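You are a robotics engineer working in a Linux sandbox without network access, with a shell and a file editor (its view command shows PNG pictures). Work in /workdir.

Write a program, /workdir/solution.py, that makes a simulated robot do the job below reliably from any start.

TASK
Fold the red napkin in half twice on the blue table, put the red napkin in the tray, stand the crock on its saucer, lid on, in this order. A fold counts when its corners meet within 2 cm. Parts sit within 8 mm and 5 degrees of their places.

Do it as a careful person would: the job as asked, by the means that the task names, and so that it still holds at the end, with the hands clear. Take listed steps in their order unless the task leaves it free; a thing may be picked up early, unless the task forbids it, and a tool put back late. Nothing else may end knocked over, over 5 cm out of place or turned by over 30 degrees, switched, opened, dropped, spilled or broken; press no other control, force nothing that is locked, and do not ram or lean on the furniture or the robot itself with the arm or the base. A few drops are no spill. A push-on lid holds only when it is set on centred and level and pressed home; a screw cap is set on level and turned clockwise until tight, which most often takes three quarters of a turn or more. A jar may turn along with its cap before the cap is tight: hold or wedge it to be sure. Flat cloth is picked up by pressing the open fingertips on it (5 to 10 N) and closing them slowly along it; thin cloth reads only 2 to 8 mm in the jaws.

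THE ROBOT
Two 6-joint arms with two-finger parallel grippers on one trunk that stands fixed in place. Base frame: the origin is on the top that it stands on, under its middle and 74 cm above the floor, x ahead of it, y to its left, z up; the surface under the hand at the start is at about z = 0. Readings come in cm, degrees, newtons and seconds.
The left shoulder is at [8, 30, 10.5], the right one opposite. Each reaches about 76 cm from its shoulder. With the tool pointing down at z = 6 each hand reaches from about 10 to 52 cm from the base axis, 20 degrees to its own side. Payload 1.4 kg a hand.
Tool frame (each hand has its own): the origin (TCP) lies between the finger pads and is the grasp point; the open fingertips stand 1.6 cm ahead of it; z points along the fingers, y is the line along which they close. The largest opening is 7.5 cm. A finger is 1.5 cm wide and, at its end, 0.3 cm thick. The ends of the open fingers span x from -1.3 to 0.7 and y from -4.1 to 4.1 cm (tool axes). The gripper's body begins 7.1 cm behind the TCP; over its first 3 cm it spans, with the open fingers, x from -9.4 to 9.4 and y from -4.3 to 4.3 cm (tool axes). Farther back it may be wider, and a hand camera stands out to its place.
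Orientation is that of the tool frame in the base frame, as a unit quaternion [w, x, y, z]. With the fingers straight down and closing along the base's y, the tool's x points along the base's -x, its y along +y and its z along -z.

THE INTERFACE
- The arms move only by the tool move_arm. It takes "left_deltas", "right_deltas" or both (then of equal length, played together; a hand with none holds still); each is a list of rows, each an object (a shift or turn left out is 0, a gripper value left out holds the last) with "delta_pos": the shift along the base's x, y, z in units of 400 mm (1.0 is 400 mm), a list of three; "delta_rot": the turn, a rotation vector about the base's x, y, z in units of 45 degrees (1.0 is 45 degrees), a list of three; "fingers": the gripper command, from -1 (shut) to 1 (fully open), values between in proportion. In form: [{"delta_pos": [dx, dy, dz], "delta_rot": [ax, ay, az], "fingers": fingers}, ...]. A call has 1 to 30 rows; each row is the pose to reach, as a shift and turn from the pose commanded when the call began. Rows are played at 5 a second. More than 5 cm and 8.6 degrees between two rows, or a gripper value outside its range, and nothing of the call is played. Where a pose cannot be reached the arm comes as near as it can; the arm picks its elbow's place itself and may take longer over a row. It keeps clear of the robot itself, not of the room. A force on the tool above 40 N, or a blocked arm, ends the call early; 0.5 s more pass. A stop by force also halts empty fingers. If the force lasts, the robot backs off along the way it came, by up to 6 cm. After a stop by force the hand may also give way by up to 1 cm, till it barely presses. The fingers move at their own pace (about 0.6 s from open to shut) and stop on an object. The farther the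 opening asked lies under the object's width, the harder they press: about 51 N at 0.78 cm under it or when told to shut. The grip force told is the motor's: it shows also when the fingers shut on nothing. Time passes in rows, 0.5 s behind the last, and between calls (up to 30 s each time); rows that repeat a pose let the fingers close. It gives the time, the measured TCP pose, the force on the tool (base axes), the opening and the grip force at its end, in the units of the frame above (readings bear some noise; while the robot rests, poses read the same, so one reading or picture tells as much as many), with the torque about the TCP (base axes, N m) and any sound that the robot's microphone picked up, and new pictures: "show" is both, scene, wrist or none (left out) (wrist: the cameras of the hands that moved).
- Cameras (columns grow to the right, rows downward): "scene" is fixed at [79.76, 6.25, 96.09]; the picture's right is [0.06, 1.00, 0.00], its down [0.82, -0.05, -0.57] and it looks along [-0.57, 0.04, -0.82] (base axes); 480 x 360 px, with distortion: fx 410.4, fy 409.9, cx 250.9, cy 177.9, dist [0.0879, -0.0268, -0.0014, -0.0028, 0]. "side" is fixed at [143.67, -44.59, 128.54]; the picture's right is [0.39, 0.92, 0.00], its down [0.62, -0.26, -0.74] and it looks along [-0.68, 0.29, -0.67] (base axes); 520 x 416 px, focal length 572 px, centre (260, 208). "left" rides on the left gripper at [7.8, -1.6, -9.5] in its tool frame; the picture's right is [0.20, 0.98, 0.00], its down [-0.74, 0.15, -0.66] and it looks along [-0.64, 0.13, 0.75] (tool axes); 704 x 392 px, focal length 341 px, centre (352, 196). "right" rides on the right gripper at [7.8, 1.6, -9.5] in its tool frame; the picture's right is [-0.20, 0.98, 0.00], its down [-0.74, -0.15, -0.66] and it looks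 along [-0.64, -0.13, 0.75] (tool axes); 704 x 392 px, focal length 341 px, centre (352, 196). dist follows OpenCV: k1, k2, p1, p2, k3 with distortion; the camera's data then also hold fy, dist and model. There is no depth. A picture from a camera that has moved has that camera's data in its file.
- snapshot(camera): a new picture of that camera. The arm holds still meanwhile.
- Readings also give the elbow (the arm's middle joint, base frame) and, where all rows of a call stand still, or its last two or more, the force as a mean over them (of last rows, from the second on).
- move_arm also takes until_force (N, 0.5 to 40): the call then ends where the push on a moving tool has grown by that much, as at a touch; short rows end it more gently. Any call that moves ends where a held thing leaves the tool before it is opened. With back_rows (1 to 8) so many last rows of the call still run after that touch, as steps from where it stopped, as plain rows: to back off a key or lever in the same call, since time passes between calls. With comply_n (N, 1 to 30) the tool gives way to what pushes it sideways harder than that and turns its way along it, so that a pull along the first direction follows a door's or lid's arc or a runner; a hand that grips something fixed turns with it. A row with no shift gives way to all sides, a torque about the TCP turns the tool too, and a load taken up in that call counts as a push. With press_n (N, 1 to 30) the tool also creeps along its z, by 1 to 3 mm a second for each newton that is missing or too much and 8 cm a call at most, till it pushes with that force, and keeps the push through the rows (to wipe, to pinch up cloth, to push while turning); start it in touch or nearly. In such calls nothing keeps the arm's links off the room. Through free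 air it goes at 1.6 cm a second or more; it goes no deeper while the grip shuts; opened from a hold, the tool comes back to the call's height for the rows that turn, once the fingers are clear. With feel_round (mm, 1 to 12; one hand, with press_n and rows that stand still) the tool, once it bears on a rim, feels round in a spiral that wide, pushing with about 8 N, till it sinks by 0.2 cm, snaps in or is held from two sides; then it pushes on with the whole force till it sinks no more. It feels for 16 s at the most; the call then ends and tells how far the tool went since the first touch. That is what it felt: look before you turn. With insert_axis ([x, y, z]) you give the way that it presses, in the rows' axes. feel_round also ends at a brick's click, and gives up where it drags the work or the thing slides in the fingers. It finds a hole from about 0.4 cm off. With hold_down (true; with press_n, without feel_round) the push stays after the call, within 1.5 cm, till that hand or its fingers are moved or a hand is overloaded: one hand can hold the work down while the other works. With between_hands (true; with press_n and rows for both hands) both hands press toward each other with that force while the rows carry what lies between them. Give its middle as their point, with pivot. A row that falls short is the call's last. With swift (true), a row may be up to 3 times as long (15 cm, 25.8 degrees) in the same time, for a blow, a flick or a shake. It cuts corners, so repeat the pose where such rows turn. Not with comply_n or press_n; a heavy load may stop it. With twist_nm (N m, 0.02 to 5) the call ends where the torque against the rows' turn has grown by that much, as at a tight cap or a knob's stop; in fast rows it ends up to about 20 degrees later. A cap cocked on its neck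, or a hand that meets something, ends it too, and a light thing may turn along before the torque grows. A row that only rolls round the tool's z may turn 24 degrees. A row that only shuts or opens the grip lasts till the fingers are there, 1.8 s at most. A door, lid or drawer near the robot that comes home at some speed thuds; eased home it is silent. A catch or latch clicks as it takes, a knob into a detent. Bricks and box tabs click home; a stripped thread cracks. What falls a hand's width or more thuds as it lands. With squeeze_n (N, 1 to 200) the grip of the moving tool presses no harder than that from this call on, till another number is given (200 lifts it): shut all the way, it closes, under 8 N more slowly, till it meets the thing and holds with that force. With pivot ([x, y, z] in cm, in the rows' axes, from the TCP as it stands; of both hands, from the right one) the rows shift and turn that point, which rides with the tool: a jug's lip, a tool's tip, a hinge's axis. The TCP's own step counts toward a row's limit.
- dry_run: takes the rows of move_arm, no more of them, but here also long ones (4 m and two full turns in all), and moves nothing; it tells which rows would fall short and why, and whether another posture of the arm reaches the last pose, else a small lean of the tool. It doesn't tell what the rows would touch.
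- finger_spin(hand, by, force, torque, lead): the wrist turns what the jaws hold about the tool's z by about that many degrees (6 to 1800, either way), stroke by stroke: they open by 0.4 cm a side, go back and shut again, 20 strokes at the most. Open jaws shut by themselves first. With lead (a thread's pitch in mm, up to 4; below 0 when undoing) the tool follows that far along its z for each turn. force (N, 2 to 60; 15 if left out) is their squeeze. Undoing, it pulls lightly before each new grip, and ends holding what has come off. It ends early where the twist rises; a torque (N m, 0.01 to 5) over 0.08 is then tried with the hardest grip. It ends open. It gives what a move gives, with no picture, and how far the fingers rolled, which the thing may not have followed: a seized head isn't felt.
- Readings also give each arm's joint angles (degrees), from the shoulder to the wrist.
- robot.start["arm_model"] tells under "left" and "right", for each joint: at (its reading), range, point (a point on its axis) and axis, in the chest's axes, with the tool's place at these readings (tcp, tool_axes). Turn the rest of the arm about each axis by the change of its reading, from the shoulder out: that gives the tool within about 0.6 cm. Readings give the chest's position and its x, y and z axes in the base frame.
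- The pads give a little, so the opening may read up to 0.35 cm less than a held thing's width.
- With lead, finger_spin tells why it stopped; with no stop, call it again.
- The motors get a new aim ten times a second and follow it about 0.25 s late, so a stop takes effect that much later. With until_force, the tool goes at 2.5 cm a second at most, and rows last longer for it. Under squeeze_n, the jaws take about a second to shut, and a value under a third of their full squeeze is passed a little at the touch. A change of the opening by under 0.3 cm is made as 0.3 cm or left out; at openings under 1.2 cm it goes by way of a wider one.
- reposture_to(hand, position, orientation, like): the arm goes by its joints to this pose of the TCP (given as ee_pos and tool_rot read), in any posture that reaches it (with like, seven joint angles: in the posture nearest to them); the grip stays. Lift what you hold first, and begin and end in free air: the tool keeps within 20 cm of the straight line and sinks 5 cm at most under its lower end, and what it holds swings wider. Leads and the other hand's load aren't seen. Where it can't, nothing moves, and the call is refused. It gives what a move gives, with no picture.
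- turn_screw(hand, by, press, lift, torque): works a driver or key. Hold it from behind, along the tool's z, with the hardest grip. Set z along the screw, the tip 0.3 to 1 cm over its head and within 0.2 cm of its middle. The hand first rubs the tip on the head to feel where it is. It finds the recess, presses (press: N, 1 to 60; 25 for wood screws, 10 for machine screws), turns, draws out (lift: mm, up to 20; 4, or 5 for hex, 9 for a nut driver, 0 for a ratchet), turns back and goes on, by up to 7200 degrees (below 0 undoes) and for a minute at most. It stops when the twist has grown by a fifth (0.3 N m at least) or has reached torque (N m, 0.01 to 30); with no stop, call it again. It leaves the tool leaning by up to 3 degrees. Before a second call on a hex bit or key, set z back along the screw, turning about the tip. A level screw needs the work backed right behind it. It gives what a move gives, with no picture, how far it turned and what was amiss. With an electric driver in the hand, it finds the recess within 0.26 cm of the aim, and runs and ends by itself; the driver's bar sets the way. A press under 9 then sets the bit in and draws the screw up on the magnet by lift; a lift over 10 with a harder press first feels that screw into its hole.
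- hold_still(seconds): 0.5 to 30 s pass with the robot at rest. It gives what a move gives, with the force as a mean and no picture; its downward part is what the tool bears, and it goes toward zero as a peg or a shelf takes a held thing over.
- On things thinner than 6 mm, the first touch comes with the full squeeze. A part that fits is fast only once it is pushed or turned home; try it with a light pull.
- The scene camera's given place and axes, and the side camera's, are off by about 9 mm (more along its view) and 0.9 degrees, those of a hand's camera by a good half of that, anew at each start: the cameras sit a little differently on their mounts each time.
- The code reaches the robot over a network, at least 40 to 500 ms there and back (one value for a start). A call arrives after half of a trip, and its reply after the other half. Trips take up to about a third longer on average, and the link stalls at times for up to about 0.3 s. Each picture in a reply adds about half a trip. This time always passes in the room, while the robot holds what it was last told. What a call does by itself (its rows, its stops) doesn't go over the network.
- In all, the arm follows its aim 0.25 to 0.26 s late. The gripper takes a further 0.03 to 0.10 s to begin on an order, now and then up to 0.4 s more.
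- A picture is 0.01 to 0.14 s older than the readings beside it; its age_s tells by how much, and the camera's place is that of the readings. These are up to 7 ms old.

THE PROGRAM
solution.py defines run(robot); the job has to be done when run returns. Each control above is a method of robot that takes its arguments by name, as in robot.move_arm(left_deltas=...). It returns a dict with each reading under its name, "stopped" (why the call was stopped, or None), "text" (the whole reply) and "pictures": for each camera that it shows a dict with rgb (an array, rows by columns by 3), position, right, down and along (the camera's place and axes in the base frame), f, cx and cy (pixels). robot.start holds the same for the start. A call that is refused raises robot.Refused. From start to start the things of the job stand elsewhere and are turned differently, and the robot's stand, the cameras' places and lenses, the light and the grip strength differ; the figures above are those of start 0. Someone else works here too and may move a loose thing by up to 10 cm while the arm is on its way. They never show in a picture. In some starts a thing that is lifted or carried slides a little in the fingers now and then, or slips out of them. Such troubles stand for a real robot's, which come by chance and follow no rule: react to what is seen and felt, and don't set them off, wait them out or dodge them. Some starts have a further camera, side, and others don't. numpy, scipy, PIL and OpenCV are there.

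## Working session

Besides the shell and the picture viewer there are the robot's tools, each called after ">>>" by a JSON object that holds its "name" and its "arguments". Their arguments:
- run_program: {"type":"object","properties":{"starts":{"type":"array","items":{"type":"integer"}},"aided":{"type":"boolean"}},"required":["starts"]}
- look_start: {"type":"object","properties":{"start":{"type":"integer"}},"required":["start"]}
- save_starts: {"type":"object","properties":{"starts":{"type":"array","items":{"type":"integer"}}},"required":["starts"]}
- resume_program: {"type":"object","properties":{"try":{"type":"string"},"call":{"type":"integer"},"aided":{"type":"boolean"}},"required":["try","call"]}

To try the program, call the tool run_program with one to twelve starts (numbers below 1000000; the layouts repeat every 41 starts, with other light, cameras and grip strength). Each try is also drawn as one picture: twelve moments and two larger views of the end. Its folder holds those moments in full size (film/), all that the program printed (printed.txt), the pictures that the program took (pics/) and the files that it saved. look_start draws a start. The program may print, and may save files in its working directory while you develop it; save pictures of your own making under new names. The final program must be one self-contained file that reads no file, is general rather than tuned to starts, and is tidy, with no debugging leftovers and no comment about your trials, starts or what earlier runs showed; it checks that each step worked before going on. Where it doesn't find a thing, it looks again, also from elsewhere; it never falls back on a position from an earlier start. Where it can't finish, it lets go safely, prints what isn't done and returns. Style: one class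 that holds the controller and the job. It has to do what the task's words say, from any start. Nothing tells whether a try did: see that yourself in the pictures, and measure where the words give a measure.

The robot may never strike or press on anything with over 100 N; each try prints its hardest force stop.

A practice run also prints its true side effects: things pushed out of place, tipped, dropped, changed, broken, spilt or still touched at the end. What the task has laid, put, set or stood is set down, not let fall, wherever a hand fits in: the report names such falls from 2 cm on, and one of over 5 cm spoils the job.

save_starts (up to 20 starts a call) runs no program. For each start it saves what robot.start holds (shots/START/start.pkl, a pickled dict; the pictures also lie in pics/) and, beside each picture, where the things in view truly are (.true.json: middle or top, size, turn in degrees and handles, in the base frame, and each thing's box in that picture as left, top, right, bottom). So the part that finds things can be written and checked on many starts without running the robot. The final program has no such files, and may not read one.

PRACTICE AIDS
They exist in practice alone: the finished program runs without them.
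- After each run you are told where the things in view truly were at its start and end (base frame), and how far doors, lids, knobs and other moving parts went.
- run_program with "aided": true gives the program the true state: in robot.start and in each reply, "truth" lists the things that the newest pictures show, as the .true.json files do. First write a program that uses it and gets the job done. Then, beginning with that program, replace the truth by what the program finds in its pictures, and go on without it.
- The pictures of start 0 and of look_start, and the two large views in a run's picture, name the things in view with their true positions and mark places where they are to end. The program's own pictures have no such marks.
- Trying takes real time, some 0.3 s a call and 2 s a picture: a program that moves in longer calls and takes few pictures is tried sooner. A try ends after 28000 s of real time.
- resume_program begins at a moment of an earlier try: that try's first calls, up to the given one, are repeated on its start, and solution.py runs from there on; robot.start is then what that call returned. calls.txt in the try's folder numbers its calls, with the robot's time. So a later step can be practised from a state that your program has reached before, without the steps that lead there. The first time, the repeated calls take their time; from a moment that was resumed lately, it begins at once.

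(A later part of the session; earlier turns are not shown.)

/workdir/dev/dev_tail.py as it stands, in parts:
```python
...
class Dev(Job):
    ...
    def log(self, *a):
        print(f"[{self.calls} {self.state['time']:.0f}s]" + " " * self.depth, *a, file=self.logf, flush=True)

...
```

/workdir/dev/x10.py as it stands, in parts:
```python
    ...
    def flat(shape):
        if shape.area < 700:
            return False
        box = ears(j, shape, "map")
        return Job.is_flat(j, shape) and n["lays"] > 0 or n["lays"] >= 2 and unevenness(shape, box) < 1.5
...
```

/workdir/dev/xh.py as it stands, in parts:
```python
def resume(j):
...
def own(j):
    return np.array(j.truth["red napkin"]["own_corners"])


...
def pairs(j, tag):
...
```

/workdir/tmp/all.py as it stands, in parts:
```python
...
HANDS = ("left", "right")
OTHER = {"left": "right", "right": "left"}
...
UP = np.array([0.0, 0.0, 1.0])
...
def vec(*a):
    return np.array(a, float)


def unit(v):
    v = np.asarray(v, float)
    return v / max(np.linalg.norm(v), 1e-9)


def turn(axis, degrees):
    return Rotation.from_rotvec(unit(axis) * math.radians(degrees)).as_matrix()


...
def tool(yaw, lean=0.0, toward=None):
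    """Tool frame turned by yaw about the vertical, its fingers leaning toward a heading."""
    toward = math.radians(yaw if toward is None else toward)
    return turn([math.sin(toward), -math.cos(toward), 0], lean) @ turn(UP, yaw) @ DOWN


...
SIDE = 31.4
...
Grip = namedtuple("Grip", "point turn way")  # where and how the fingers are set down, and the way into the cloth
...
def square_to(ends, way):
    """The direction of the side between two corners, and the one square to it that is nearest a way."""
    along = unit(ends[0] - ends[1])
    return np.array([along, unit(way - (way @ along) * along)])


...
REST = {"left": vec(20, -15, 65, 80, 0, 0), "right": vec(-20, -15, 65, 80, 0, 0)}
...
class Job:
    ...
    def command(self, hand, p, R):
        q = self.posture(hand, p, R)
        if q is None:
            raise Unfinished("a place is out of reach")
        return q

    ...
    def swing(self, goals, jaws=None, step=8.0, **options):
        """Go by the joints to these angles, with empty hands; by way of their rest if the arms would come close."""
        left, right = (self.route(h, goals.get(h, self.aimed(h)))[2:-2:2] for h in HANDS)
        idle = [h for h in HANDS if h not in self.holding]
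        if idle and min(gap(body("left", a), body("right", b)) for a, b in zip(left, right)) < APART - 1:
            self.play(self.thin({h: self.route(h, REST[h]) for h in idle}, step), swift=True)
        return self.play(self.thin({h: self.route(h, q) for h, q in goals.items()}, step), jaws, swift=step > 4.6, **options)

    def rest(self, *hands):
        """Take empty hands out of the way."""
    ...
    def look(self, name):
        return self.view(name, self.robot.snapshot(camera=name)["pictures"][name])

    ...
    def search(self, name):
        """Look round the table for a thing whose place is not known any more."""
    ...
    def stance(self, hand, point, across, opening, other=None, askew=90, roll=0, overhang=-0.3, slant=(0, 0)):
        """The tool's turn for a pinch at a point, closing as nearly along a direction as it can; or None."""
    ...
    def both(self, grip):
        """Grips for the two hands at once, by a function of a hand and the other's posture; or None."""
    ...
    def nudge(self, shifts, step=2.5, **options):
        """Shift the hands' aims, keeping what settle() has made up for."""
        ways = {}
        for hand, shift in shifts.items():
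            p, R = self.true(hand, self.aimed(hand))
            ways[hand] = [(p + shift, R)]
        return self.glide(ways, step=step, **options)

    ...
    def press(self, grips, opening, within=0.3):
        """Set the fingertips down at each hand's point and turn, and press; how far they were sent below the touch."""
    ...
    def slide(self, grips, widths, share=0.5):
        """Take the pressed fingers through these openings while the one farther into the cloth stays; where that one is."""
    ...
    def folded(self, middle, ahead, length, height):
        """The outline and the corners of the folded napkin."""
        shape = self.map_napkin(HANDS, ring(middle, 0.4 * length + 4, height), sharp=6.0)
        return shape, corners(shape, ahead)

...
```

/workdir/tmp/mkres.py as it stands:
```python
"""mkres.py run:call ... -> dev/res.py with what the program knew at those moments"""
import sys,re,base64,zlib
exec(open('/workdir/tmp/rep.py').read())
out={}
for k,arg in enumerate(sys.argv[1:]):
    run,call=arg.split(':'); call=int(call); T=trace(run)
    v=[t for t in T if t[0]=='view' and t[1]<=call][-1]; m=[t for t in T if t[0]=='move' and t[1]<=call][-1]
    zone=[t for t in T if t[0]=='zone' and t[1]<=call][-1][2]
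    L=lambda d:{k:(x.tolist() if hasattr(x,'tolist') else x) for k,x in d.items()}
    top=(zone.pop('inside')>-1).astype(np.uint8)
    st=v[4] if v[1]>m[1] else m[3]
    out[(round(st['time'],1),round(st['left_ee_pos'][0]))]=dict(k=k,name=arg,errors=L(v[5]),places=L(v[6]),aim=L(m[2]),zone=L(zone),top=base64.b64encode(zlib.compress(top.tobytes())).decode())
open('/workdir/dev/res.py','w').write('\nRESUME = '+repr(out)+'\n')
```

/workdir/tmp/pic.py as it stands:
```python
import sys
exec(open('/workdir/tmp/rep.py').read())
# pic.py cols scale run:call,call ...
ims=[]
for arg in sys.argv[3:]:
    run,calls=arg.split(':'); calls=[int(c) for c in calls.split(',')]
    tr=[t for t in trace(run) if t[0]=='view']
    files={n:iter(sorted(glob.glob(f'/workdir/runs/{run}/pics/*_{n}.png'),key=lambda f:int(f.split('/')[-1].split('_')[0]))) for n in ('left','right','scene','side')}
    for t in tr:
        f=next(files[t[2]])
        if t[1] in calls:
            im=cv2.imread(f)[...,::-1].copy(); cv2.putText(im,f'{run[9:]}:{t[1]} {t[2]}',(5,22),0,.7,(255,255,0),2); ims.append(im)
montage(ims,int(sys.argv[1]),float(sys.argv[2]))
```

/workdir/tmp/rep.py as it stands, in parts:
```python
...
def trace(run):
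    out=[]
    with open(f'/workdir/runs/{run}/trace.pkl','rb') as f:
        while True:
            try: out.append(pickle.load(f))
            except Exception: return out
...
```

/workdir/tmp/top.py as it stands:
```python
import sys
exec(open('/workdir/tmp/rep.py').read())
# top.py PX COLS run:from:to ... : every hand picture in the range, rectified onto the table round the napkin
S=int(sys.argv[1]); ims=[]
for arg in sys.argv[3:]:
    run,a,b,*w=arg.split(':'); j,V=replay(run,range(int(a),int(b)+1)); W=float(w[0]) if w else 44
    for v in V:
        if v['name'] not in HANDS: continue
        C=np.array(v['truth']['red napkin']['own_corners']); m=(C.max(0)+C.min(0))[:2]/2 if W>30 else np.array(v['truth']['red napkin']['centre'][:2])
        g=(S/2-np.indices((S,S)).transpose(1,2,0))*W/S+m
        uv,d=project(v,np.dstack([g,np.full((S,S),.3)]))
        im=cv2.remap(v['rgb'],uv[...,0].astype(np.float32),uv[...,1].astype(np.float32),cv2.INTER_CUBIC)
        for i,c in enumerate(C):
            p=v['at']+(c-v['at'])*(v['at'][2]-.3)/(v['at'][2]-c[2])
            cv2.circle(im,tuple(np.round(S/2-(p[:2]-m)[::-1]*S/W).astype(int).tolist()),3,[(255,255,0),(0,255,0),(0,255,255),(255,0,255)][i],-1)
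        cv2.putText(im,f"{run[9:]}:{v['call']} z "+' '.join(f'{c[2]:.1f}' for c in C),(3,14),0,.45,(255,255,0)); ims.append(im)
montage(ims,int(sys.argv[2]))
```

View /workdir/tmp/m.png

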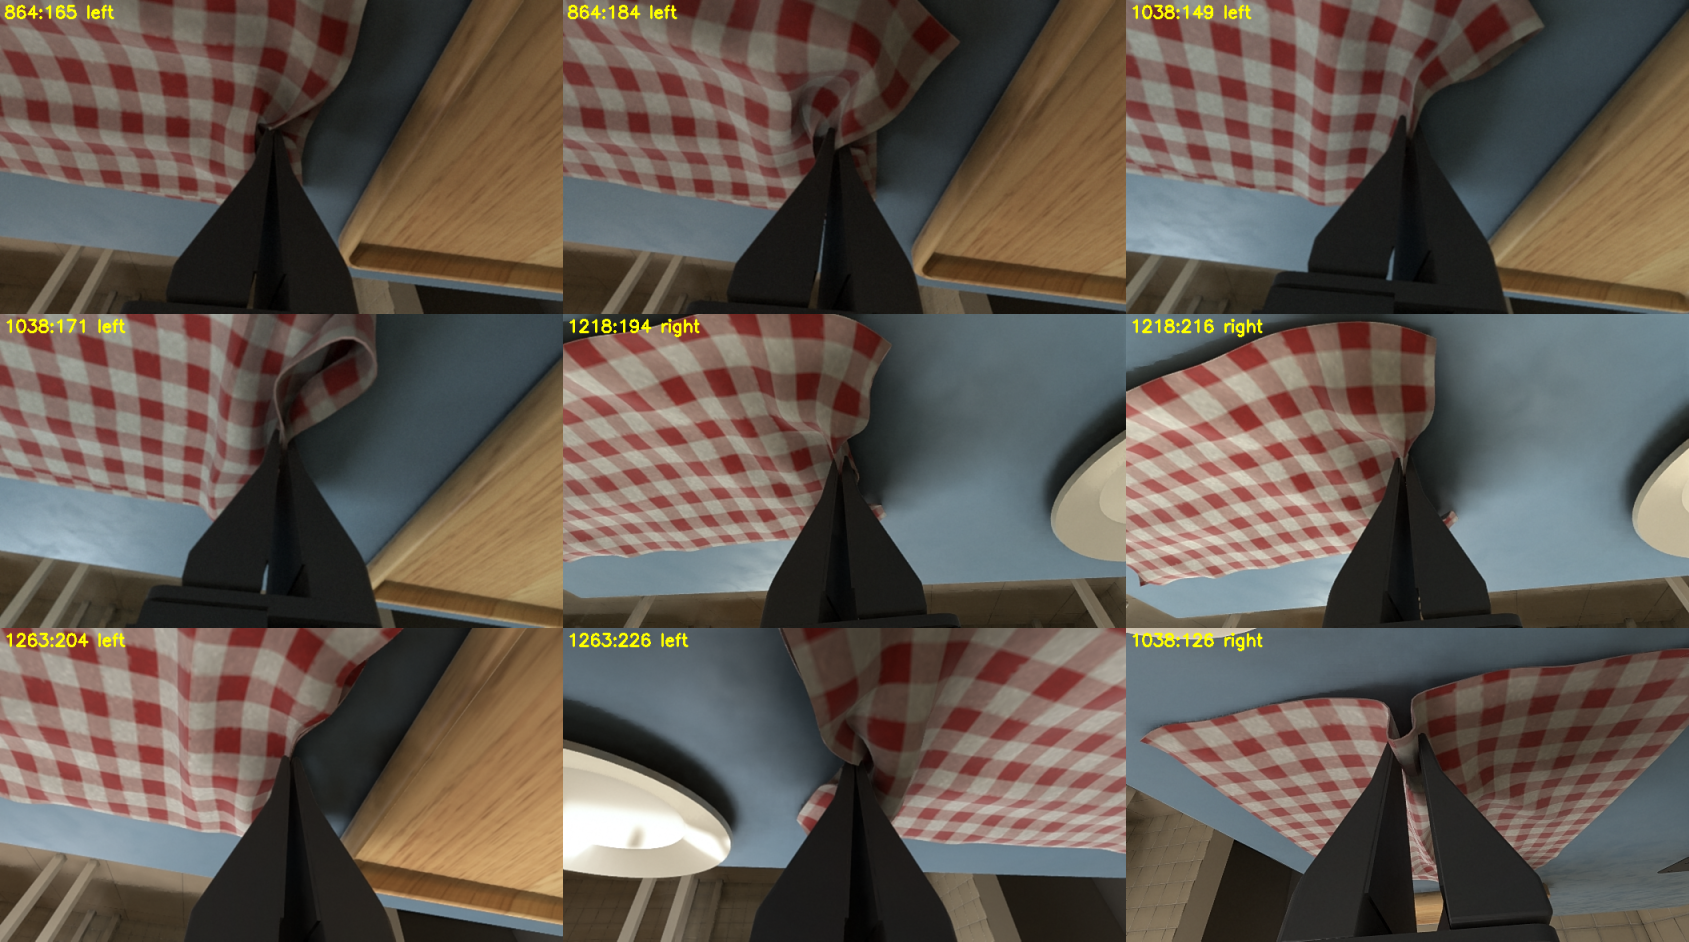

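```bash
cd /workdir; cat > dev/x15.py <<'E'


def crease(j, points, along, out, opening=7.5, iron=False):
    def grip(hand, other):
        R = j.stance(hand, points[hand], along, 7.5, other, askew=0, slant=slant[hand])
        return None if R is None else Grip(points[hand], R, np.zeros(2))
    mid = sum(points.values()) / len(points)
    slant = {h: np.zeros(2) for h in points}
    if len(points) == 2:
        grips = j.both(grip)
    else:
        j.rest(*[h for h in HANDS if h not in points])
        grips = {h: grip(h, REST[OTHER[h]]) for h in points}
    j.log("crease", grips and {h: (g.point, g.turn[:, 2]) for h, g in grips.items()})
    depth = j.press(grips, 1.3 if iron else opening, 0.2)
    for h in grips:
        j.look(h)
    j.look("scene"); pairs(j, "pressed")
    if iron:
        j.slide(grips, np.linspace(1.3, 7.5, 6)[1:], share=0)
        j.look("scene"); pairs(j, "ironed")
    j.nudge({h: (5 + depth[h]) * UP for h in grips})
    j.look("scene"); pairs(j, "lifted")


def side_look(j, hand, at, yaw):
    eye = tool(yaw, 62)
    j.swing({hand: j.command(hand, at, turn(eye[:, 1], -25) @ eye)}, {hand: 7.5})
    j.look(hand)


def experiment(j):
    resume(j)
    j.look("scene")
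    pairs(j, "start")
    C = own(j)
    box = j.folded(C.mean(0)[:2] - (7, 0), vec(1, 0), SIDE, 0.6)[1]
    along, out = square_to(box[[1, 2]], box[1] - box[0])
    mid = box[[1, 2]].mean(0) - 0.6 * out
    j.rest(*HANDS)
    side_look(j, "right", vec(*(box[2] - 9 * along), 9), 85)
    j.rest(*HANDS)
    crease(j, {"left": mid + 10.5 * along, "right": mid - 10.5 * along}, along, out)
    crease(j, {"left": mid}, along, out)
    j.rest(*HANDS)
    side_look(j, "right", vec(*(box[2] - 9 * along), 9), 85)
    j.rest(*HANDS)
    box = j.folded(box.mean(0), vec(1, 0), SIDE, 0.6)[1]
E
timeout 100 python tmp/mkres.py 023_start1129:150; dev/build.sh x15.py; cat dev/build.sh
```

```text
import ok
#!/bin/bash
# build.sh [experiment file]: without an argument the final program
cd /workdir/dev
if [ -z "$1" ]; then cat p[0-9]*.py main.py > ../solution.py; else cat p[0-9]*.py dev_tail.py res.py xh.py "$1" > ../solution.py; fi
python3 -m py_compile ../solution.py && date
cd /tmp && python3 -c "import sys; sys.path.insert(0,'/workdir'); import solution; print('import ok')"
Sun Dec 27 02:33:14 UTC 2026
```

>>> {"name": "resume_program", "arguments": {"try": "023_start1129", "call": 150, "aided": true}}

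```text
start 1129: the program ran to its end; ended at 290 s after 44 calls; force stops 0; side effects: none; picture: runs/024_start1129/film.png
truly, at the start (base frame, cm): red napkin middle [23.5, 9.1, 2.2], its own corners [[31.4, 7.3, 0.2], [25.5, 14.6, 0.1], [14.1, 13.6, 0.1], [24.4, 2.9, 0.9]], 18% lying open; blue table top [14.5, 5.0, 0.0], turned 90.0 degrees; tray tray top [33.0, 40.0, 0.6], turned 90.0 degrees; saucer middle [41.3, -17.7, 0.8], turned -14.0 degrees; soup crock middle [36.2, -35.7, 3.3], turned -10.0 degrees; crock lid middle [12.6, -13.8, 2.0], turned -51.0 degrees; tray middle [33.0, 40.0, 1.1], turned 90.0 degrees
truly, at the end (base frame, cm): red napkin middle [35.5, 8.6, 0.2], its own corners [[41.9, -7.1, 0.1], [43.2, -5.9, 0.8], [42.9, 24.7, 0.2], [41.9, 23.7, 0.1]], 51% lying open; tray tray top [33.0, 40.0, 0.6], turned 90.0 degrees; saucer middle [41.3, -17.7, 0.8], turned -14.0 degrees; soup crock middle [36.2, -35.7, 3.3], turned -10.0 degrees; crock lid middle [12.6, -13.8, 2.0], turned -51.0 degrees; tray middle [33.0, 40.0, 1.1], turned 90.0 degrees
```

```bash
cd /workdir; grep -v "nap\|errors" runs/024_start1129/log.txt | cut -c1-210; python - <<'E'
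exec(open('/workdir/tmp/rep.py').read())
print([(t[1],t[2]) for t in trace('024_start1129') if t[0]=='view'])
E
```

```text
[0 237s] resume 023_start1129:150 0
[1 237s] P start (2.0, 32.0) 0-1 [-1.5 -1.1] z 0.1 0.7 at [43.5 -6. ] 3-2 [-1.2 -1.2] z 0.1 0.1 at [43.1 24.9] top 2.7
[7 241s]    ! move_arm ['left hand out of reach, approached as far as the arm can: row 3 (row 3: joint 6 at its end (1 is at the shoulder); short by 0.7 cm and 6.0 degrees)']
[8 242s] map area 498 box [[43.0, 24.7], [27.0, 24.0], [28.3, -7.5], [43.9, -7.5]] sides [15.93 31.5  15.59 32.18] blunt [0.44 0.34 1.03 1.47] ragged 0.62
[13 252s] crease {'right': (array([28.69, -2.23]), array([ 0.,  0., -1.])), 'left': (array([27.86, 18.75]), array([ 0.,  0., -1.]))}
[20 259s] P pressed (2.0, 31.9) 0-1 [-1.5 -1.2] z 0.1 0.7 at [43.4 -5.9] 3-2 [-1.  -1.1] z 0.1 0.1 at [42.9 24.8] top 1.2
[22 261s] P lifted (2.0, 31.9) 0-1 [-1.4 -1.2] z 0.1 0.8 at [43.3 -5.9] 3-2 [-1.  -1.1] z 0.1 0.1 at [42.9 24.8] top 1.5
[23 263s] crease {'left': (array([28.27,  8.26]), array([ 0.,  0., -1.]))}
[29 268s] P pressed (2.0, 31.9) 0-1 [-1.4 -1.2] z 0.1 0.8 at [43.3 -5.9] 3-2 [-1.  -1.1] z 0.1 0.1 at [42.9 24.8] top 1.3
[31 270s] P lifted (1.9, 31.8) 0-1 [-1.3 -1.2] z 0.1 0.8 at [43.2 -5.9] 3-2 [-1. -1.] z 0.1 0.2 at [42.9 24.7] top 1.4
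[44 290s] map area 498 box [[43.2, 24.7], [27.4, 24.2], [27.4, -7.2], [43.2, -7.2]] sides [15.76 31.38 15.75 31.89] blunt [0.46 0.52 0.53 1.29] ragged 0.62
[44 290s] real 124
[(1, 'scene'), (3, 'left'), (4, 'scene'), (6, 'right'), (8, 'left'), (12, 'right'), (18, 'right'), (19, 'left'), (20, 'scene'), (22, 'scene'), (28, 'left'), (29, 'scene'), (31, 'scene'), (34, 'right'), (37, 'left'), (38, 'scene'), (40, 'right'), (42, 'left'), (44, 'left')]
```

```bash
cd /workdir; rm -f tmp/m.png; timeout 250 python tmp/pic.py 3 0.8 024_start1129:12,18,19,28,34,37,40,42,44
```

```text
(no output)
```

View /workdir/tmp/m.png

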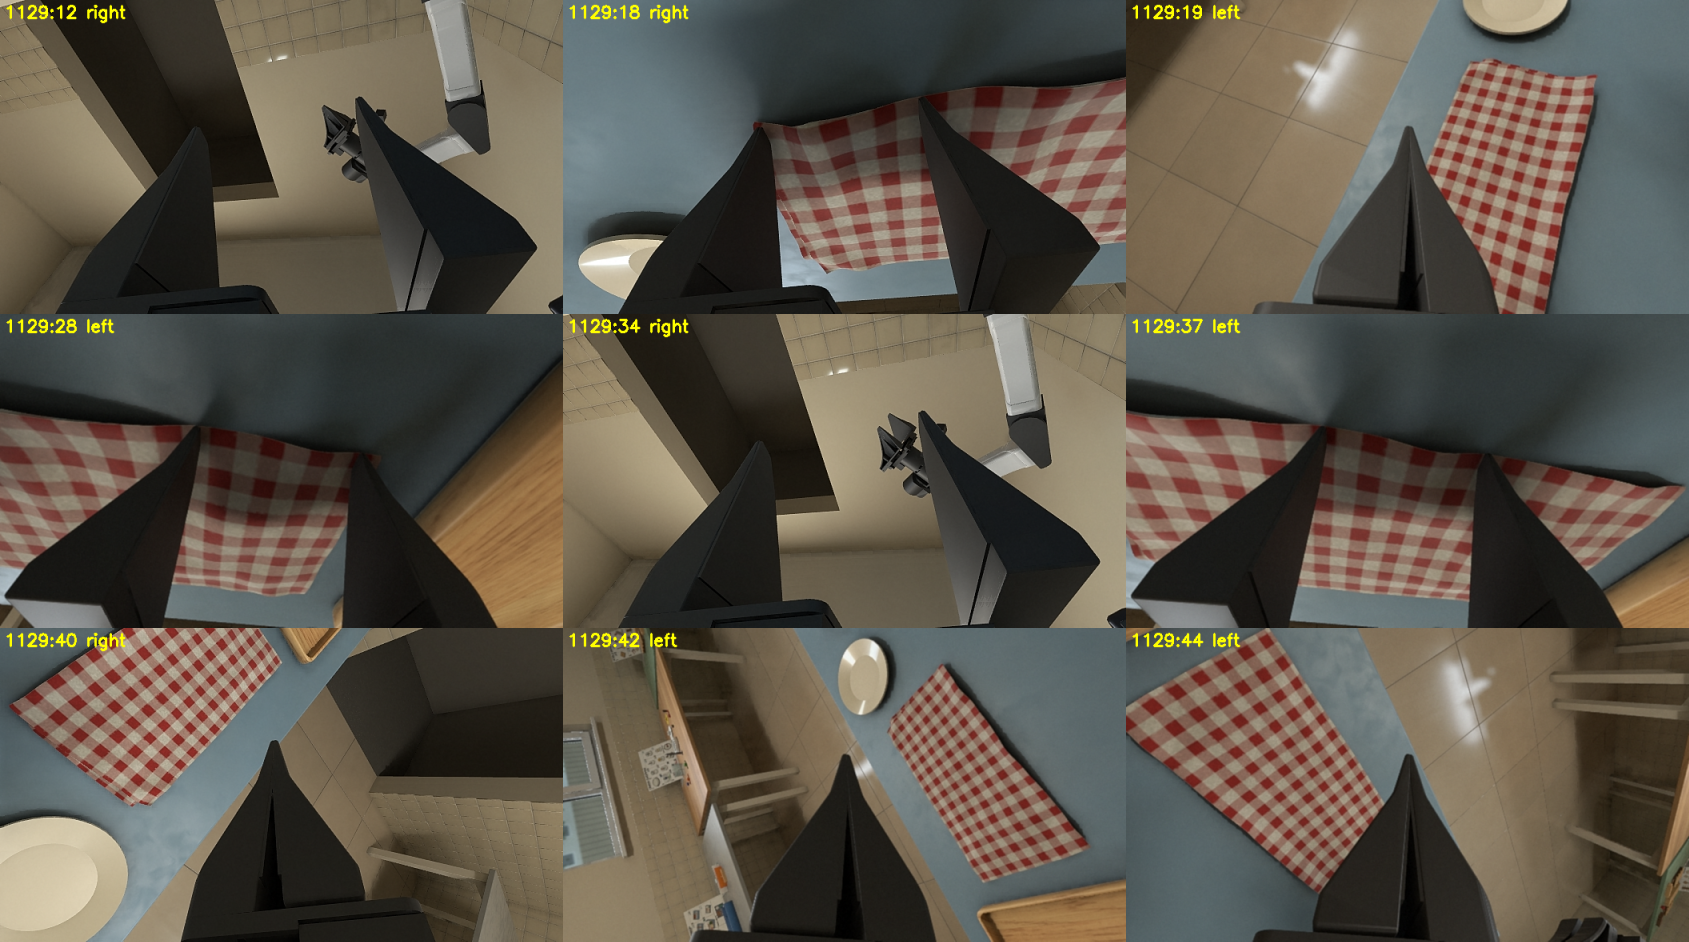

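```bash
cd /workdir; ls runs/024_start1129/pics | grep png | sort -n | tr '\n' ' '; cat tmp/rep.py; tail -5 runs/024_start1129/calls.txt | cut -c1-150
```

```text
180_left.png 181_scene.png 183_left.png 184_scene.png 186_right.png 188_left.png 192_right.png 199_right.png 200_left.png 201_scene.png 203_scene.png 209_left.png 210_scene.png 212_scene.png 215_right.png 218_left.png 219_scene.png 221_right.png 223_left.png 225_left.png import json,glob,pickle,sys,os
open('/workdir/tmp/all.py','w').write(''.join(open(_f).read() for _f in sorted(glob.glob('/workdir/dev/p[0-9]*.py')))); exec(compile(open('/workdir/tmp/all.py').read(),'/workdir/tmp/all.py','exec'))
np.set_printoptions(precision=2,suppress=True,linewidth=200)
NAMES = {"saucer": "saucer", "lid": "crock lid", "crock": "soup crock", "tray": "tray", "napkin": "red napkin"}
def things(s):
    T={}
    for f in glob.glob(f'/workdir/shots/{s}/pics/*.true.json') or glob.glob(f'/workdir/shots/{s%41}/pics/*.true.json'):
        for t in json.load(open(f))['things']: T[t['name']]=t
    return T
class FakeRobot:
    def __init__(s,start): s.start=start
def trace(run):
    out=[]
    with open(f'/workdir/runs/{run}/trace.pkl','rb') as f:
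        while True:
            try: out.append(pickle.load(f))
            except Exception: return out
def replay(run,calls=None,fresh=False):
    """job, views as they were (or with zero errors when fresh)"""
    tr=[t for t in trace(run) if t[0]=='view']; j=Job(FakeRobot(tr[0][4])); V=[]
    files={n:iter(sorted(glob.glob(f'/workdir/runs/{run}/pics/*_{n}.png'),key=lambda f:int(f.split('/')[-1].split('_')[0]))) for n in ('left','right','scene','side')}
    for _,call,name,pic,state,errors,places,truth in tr:
        f=next(files[name])
        if calls is not None and call not in calls: continue
        j.state=state
        if not fresh: j.errors=errors; j.places=places
        v=j.view(name,dict(pic,rgb=cv2.imread(f)[...,::-1].copy())); v['call']=call; v['truth']=truth; v['places']=places; V.append(v)
    return j,V
def montage(ims,cols,scale=1,out='/workdir/tmp/m.png'):
    ims=[cv2.resize(i,None,fx=scale,fy=scale,interpolation=cv2.INTER_AREA if scale<1 else cv2.INTER_CUBIC) for i in ims]
    H=max(i.shape[0] for i in ims);W=max(i.shape[1] for i in ims); M=np.zeros((-(-len(ims)//cols)*H,cols*W,3),np.uint8)
    for k,i in enumerate(ims): M[k//cols*H:k//cols*H+i.shape[0],k%cols*W:k%cols*W+i.shape[1]]=i if i.ndim==3 else i[...,None]
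    cv2.imwrite(out,M[...,::-1])
190 283.6 s snapshot
191 287.1 s move_arm
192 287.3 s snapshot
193 289.8 s move_arm
194 290.0 s snapshot
```

```bash
cd /workdir; python - <<'E'
import re
for f in ('tmp/rep.py','tmp/pic.py'):
    s=open(f).read()
    s=s.replace("key=lambda f:int(f.split('/')[-1].split('_')[0]))) for n in","key=lambda f:int(f.split('/')[-1].split('_')[0]))[-sum(t[2]==n for t in tr):]) for n in")
    open(f,'w').write(s)
E
rm -f tmp/m.png; timeout 250 python tmp/top.py 800 2 024_start1129:3:8:38 024_start1129:37:44:38 >/dev/null; python - <<'E'
import cv2
m=cv2.imread('/workdir/tmp/m.png'); print(m.shape)
import numpy as np
rows=[m[i*800+330:i*800+790] for i in range(m.shape[0]//800)]
cv2.imwrite('/workdir/tmp/m.png',np.vstack(rows))
E
```

```text
(3200, 1600, 3)
```

View /workdir/tmp/m.png

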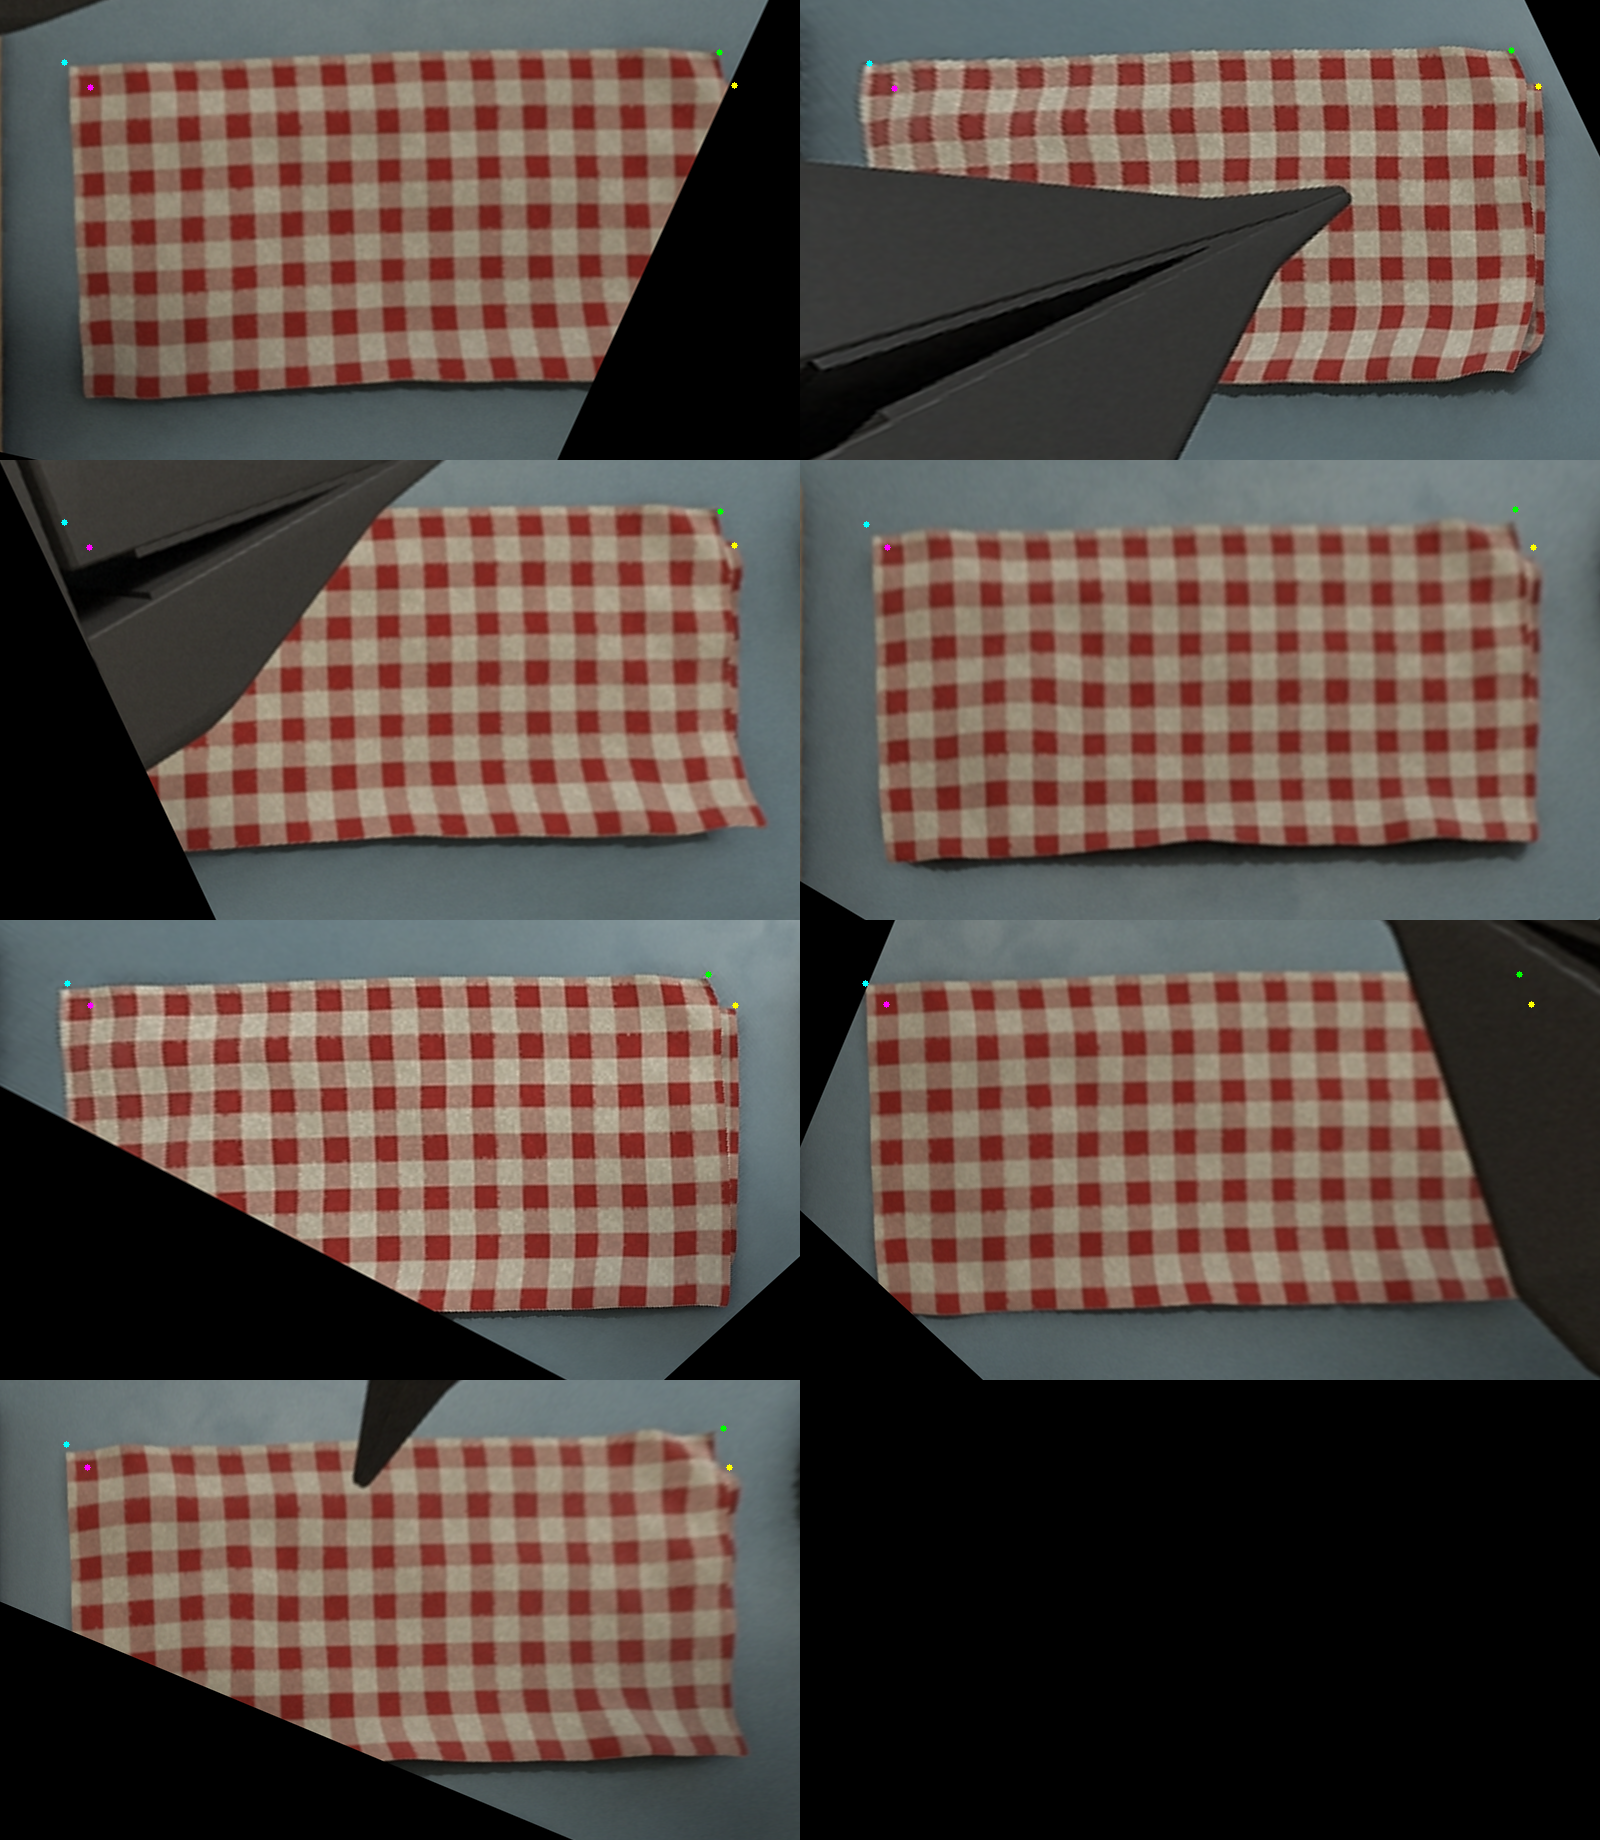

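```bash
cd /workdir; cat > tmp/f1.py <<'E'
import re,sys,glob,numpy as np
np.set_printoptions(precision=1,suppress=True,linewidth=200,sign=' ')
for run in sys.argv[1:]:
  for f in sorted(glob.glob(f'/workdir/runs/{run}_*/log.txt')):
    L=open(f).read().split('\n'); naps=[]; flat=None; pin=[]
    for l in L:
        m=re.search(r'nap (\w*) (\[\[.*\]\])',l)
        if m: naps.append((m.group(1),np.array(eval(m.group(2)))))
        if '> fold_once' in l: flat=naps[-1][1]; pin=[]; n0=len(naps)
        m=re.search(r'pinch (\w+) .* w ([\d.]+) corner (\d) at ([\d.]+)',l)
        if m: pin.append(f"{m.group(3)}@{m.group(4)}")
        if 'FOLD1' in l and flat is not None:
            C=naps[-1][1]; order=np.argsort(flat[:,0]); near,far=order[:2],order[2:]
            out=[]
            for a in sorted(near,key=lambda k:-flat[k,1]):
                b=[k for k in far if (k-a)%2][0] if sum((k-a)%2 for k in far)==1 else far[0]
                d=C[a]-C[b]; s=1 if flat[a,1]>flat[near,1].mean() else -1
                out.append(f"{a}>{b} fwd {d[0]:4.1f} out {s*d[1]:4.1f} z {C[a,2]:3.1f}/{C[b,2]:3.1f} (z0 {flat[a,2]:3.1f})")
            print(f[14:-8].replace('_start',':'),' | '.join(out),pin[:3])
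E
python tmp/f1.py 017 018
```

```text
017:492 3>2 fwd  0.4 out -0.7 z 0.7/0.1 (z0 1.0) | 0>1 fwd  0.2 out -0.7 z 1.1/0.1 (z0 0.1) ['0@0.5', '3@1.0']
017:577 1>0 fwd  0.1 out -0.6 z 0.1/0.1 (z0 0.8) | 2>3 fwd -0.7 out  0.5 z 0.1/0.1 (z0 0.8) ['2@1.9', '1@1.1']
017:624 3>2 fwd -0.1 out  0.6 z 0.1/0.1 (z0 0.9) | 0>1 fwd  1.0 out -1.5 z 1.5/0.1 (z0 0.1) ['0@0.1', '3@0.5']
017:657 0>1 fwd -0.7 out -0.1 z 0.2/0.1 (z0 1.0) | 3>2 fwd -1.3 out -0.7 z 0.2/0.1 (z0 1.0) ['0@1.3', '3@0.5']
017:708 3>2 fwd -1.1 out  0.7 z 0.8/0.4 (z0 1.1) | 0>1 fwd  1.7 out -1.4 z 0.2/0.8 (z0 1.6) ['0@1.2', '3@2.4', '3@1.2']
017:801 2>3 fwd  0.5 out -0.3 z 0.7/0.1 (z0 0.4) | 1>0 fwd -0.3 out -0.5 z 0.3/0.2 (z0 0.9) ['1@1.9', '2@0.2']
017:827 0>3 fwd  0.0 out -0.7 z 0.6/0.1 (z0 1.0) | 1>2 fwd -2.0 out  0.4 z 0.1/0.1 (z0 1.2) ['1@1.7', '0@1.2']
017:888 1>0 fwd -1.6 out -1.1 z 0.3/0.1 (z0 1.0) | 2>3 fwd -0.3 out  0.4 z 1.0/0.8 (z0 0.1) ['2@0.4', '1@1.1']
017:888 0>3 fwd  0.2 out -0.2 z 1.1/0.5 (z0 0.1) | 1>2 fwd -0.6 out -0.9 z 0.8/0.6 (z0 1.1) ['1@1.1', '0@0.3']
017:931 3>2 fwd -0.8 out  0.9 z 0.4/0.1 (z0 1.7) | 0>1 fwd  2.1 out -1.0 z 0.1/0.1 (z0 0.1) ['3@2.2', '0@0.4']
017:979 3>0 fwd -0.6 out -1.4 z 0.2/0.4 (z0 1.2) | 2>1 fwd -0.6 out  0.3 z 1.4/0.1 (z0 0.1) ['2@0.3', '3@1.0']
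018:206 0>1 fwd -1.4 out -0.3 z 0.3/0.3 (z0 1.3) | 3>2 fwd -1.0 out -0.6 z 0.8/0.1 (z0 0.5) ['0@1.3', '3@2.3']
018:345 3>2 fwd -2.2 out -1.0 z 1.2/0.2 (z0 0.7) | 0>1 fwd -0.8 out -0.9 z 1.7/0.1 (z0 0.1) ['3@0.6', '0@0.3']
018:372 2>3 fwd -0.9 out  0.1 z 1.0/0.1 (z0 0.7) | 1>0 fwd -2.4 out -1.8 z 1.6/0.1 (z0 0.8) ['1@1.3', '2@2.3']
018:439 3>0 fwd -2.5 out -1.2 z 1.3/0.1 (z0 0.1) | 2>1 fwd -0.3 out -0.2 z 0.8/0.1 (z0 0.6) ['3@0.2', '2@0.4']
018:439 1>0 fwd -2.8 out -1.1 z 1.2/0.1 (z0 0.8) | 2>3 fwd -0.8 out -0.9 z 0.7/1.1 (z0 1.5) ['1@1.1', '2@1.3']
018:494 2>3 fwd -2.2 out -0.5 z 2.0/0.1 (z0 0.9) | 1>0 fwd -1.3 out -0.8 z 0.7/0.1 (z0 0.7) ['1@1.9', '2@3.8', '2@2.5']
018:540 1>2 fwd -3.0 out -1.4 z 1.2/0.3 (z0 0.1) | 0>3 fwd -1.4 out -0.3 z 0.4/1.1 (z0 0.9) ['0@1.7', '1@0.5']
018:660 3>2 fwd -2.3 out -5.0 z 0.1/0.2 (z0 1.5) | 0>1 fwd -8.3 out  4.4 z 0.5/0.7 (z0 0.1) ['0@0.5', '3@2.1']
```

```bash
cd /workdir; cat > tmp/f2.py <<'E'
import sys
exec(open('/workdir/tmp/rep.py').read())
np.set_printoptions(precision=1,suppress=True,linewidth=200)
for s in (1038,1129,1218,1263,864,952):
    T=trace(f'023_start{s}'); E=[t for t in T if t[0]=='ev']; g=lambda n:[e[3] for e in E if e[2]==n][0]
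    C=g('flat')['C']; tips=g('pinched')['spots']; L,R=tips['left'][:2],tips['right'][:2]
    y=unit(L-R); x=vec(y[1],-y[0]); o=(L+R)/2; f=lambda P:(P[...,:2]-o)@np.array([x,y]).T
    print(s,'flat',*[f"{k}{f(C[k])}" for k in range(4)],'z',C[:,2])
    C=g('pinched')['C']; print('   pinched',*[f"{k}{f(C[k])}" for k in range(4)], 'tips',f(g('pinched')['tips']['left']),f(g('pinched')['tips']['right']))
    r=g('release'); C=r['C']; L,R=r['tips']['left'][:2],r['tips']['right'][:2]; y=unit(L-R); x=vec(y[1],-y[0]); o=(L+R)/2
    print('   held   ',*[f"{k}{f(C[k])}" for k in range(4)],'span %.1f'%np.linalg.norm(L-R),'was %.1f'%np.linalg.norm((tips['left']-tips['right'])[:2]),'z %.1f %.1f'%(r['tips']['left'][2],r['tips']['right'][2]))
E
timeout 200 python tmp/f2.py
```

```text
1038 flat 0[ 15.2 -15.4] 1[-14.5 -14. ] 2[-16.1  14.8] 3[14.5 15. ] z [0.6 1.7 0.1 0.1]
   pinched 0[ 12.4 -15.4] 1[-12.9 -13.3] 2[-11.8  16.3] 3[11.8 15.4] tips [-0.3 13.5] [ -0.  -13.4]
   held    0[ 11.9 -15.6] 1[ 12.1 -13.2] 2[11.6 16.5] 3[11.8 15.2] span 26.8 was 27.1 z 2.3 1.9
1129 flat 0[-15.1 -15.3] 1[ 15.5 -15. ] 2[16.  15.8] 3[-15.4  15.6] z [0.2 0.8 0.1 0.7]
   pinched 0[-12.  -15.8] 1[ 13.3 -14.5] 2[13.  16.4] 3[-13.8  14.7] tips [-0.4 13.8] [ -0.4 -13.8]
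   held    0[ 12.3 -15.9] 1[ 13.8 -14.9] 2[13.9 16. ] 3[12.6 15. ] span 27.6 was 27.4 z 1.4 2.3
1218 flat 0[-15.4 -15.6] 1[ 15.6 -14.7] 2[15.2 15.9] 3[-14.9  14.7] z [0.1 0.5 0.1 1.7]
   pinched 0[-14.1 -15.5] 1[ 13.1 -15.1] 2[12.9 16. ] 3[-13.3  15.1] tips [-0.5 13.8] [ -0.5 -13.8]
   held    0[ 12.7 -15.5] 1[ 13.9 -14.7] 2[13.  16.4] 3[11.6 14.2] span 26.9 was 27.4 z 2.4 1.7
1263 flat 0[-15.3  15.4] 1[15.3 14.7] 2[ 15.2 -16.1] 3[-15.1 -14.7] z [1.1 0.1 0.1 0.6]
   pinched 0[-13.3  16.2] 1[13.1 14.7] 2[ 13.4 -15.9] 3[-13.4 -14.5] tips [-0.2 13.8] [ -0.5 -13.6]
   held    0[12.1 16.5] 1[13.2 15.1] 2[ 13.5 -15.7] 3[ 12.4 -13.4] span 26.7 was 27.5 z 2.4 2.4
864 flat 0[-15.8 -15.1] 1[ 15.1 -15.6] 2[15.6 15. ] 3[-15.2  15.6] z [0.1 0.7 0.3 1.5]
   pinched 0[-12.8 -15.1] 1[ 12.8 -14.5] 2[11.2 16.2] 3[-13.1  15.2] tips [-0.1 13.7] [ -0.5 -13.8]
   held    0[ 13.6 -14.8] 1[ 13.7 -14. ] 2[12.  16.7] 3[11.9 14.3] span 27.4 was 27.3 z 1.9 1.9
952 flat 0[ 14.9 -16.6] 1[-13.8 -15.2] 2[-15.4  14.5] 3[15.8 14.6] z [0.1 0.9 0.4 0.1]
   pinched 0[ 14.4 -16.7] 1[-11.2 -15. ] 2[-12.4  14.8] 3[15.2 14.7] tips [-0.4 13.5] [ -0.4 -13.5]
   held    0[ 15.1 -16.2] 1[ 10.6 -15.4] 2[12.  14.8] 3[13.5 13.1] span 26.7 was 27.0 z 2.3 2.3
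```

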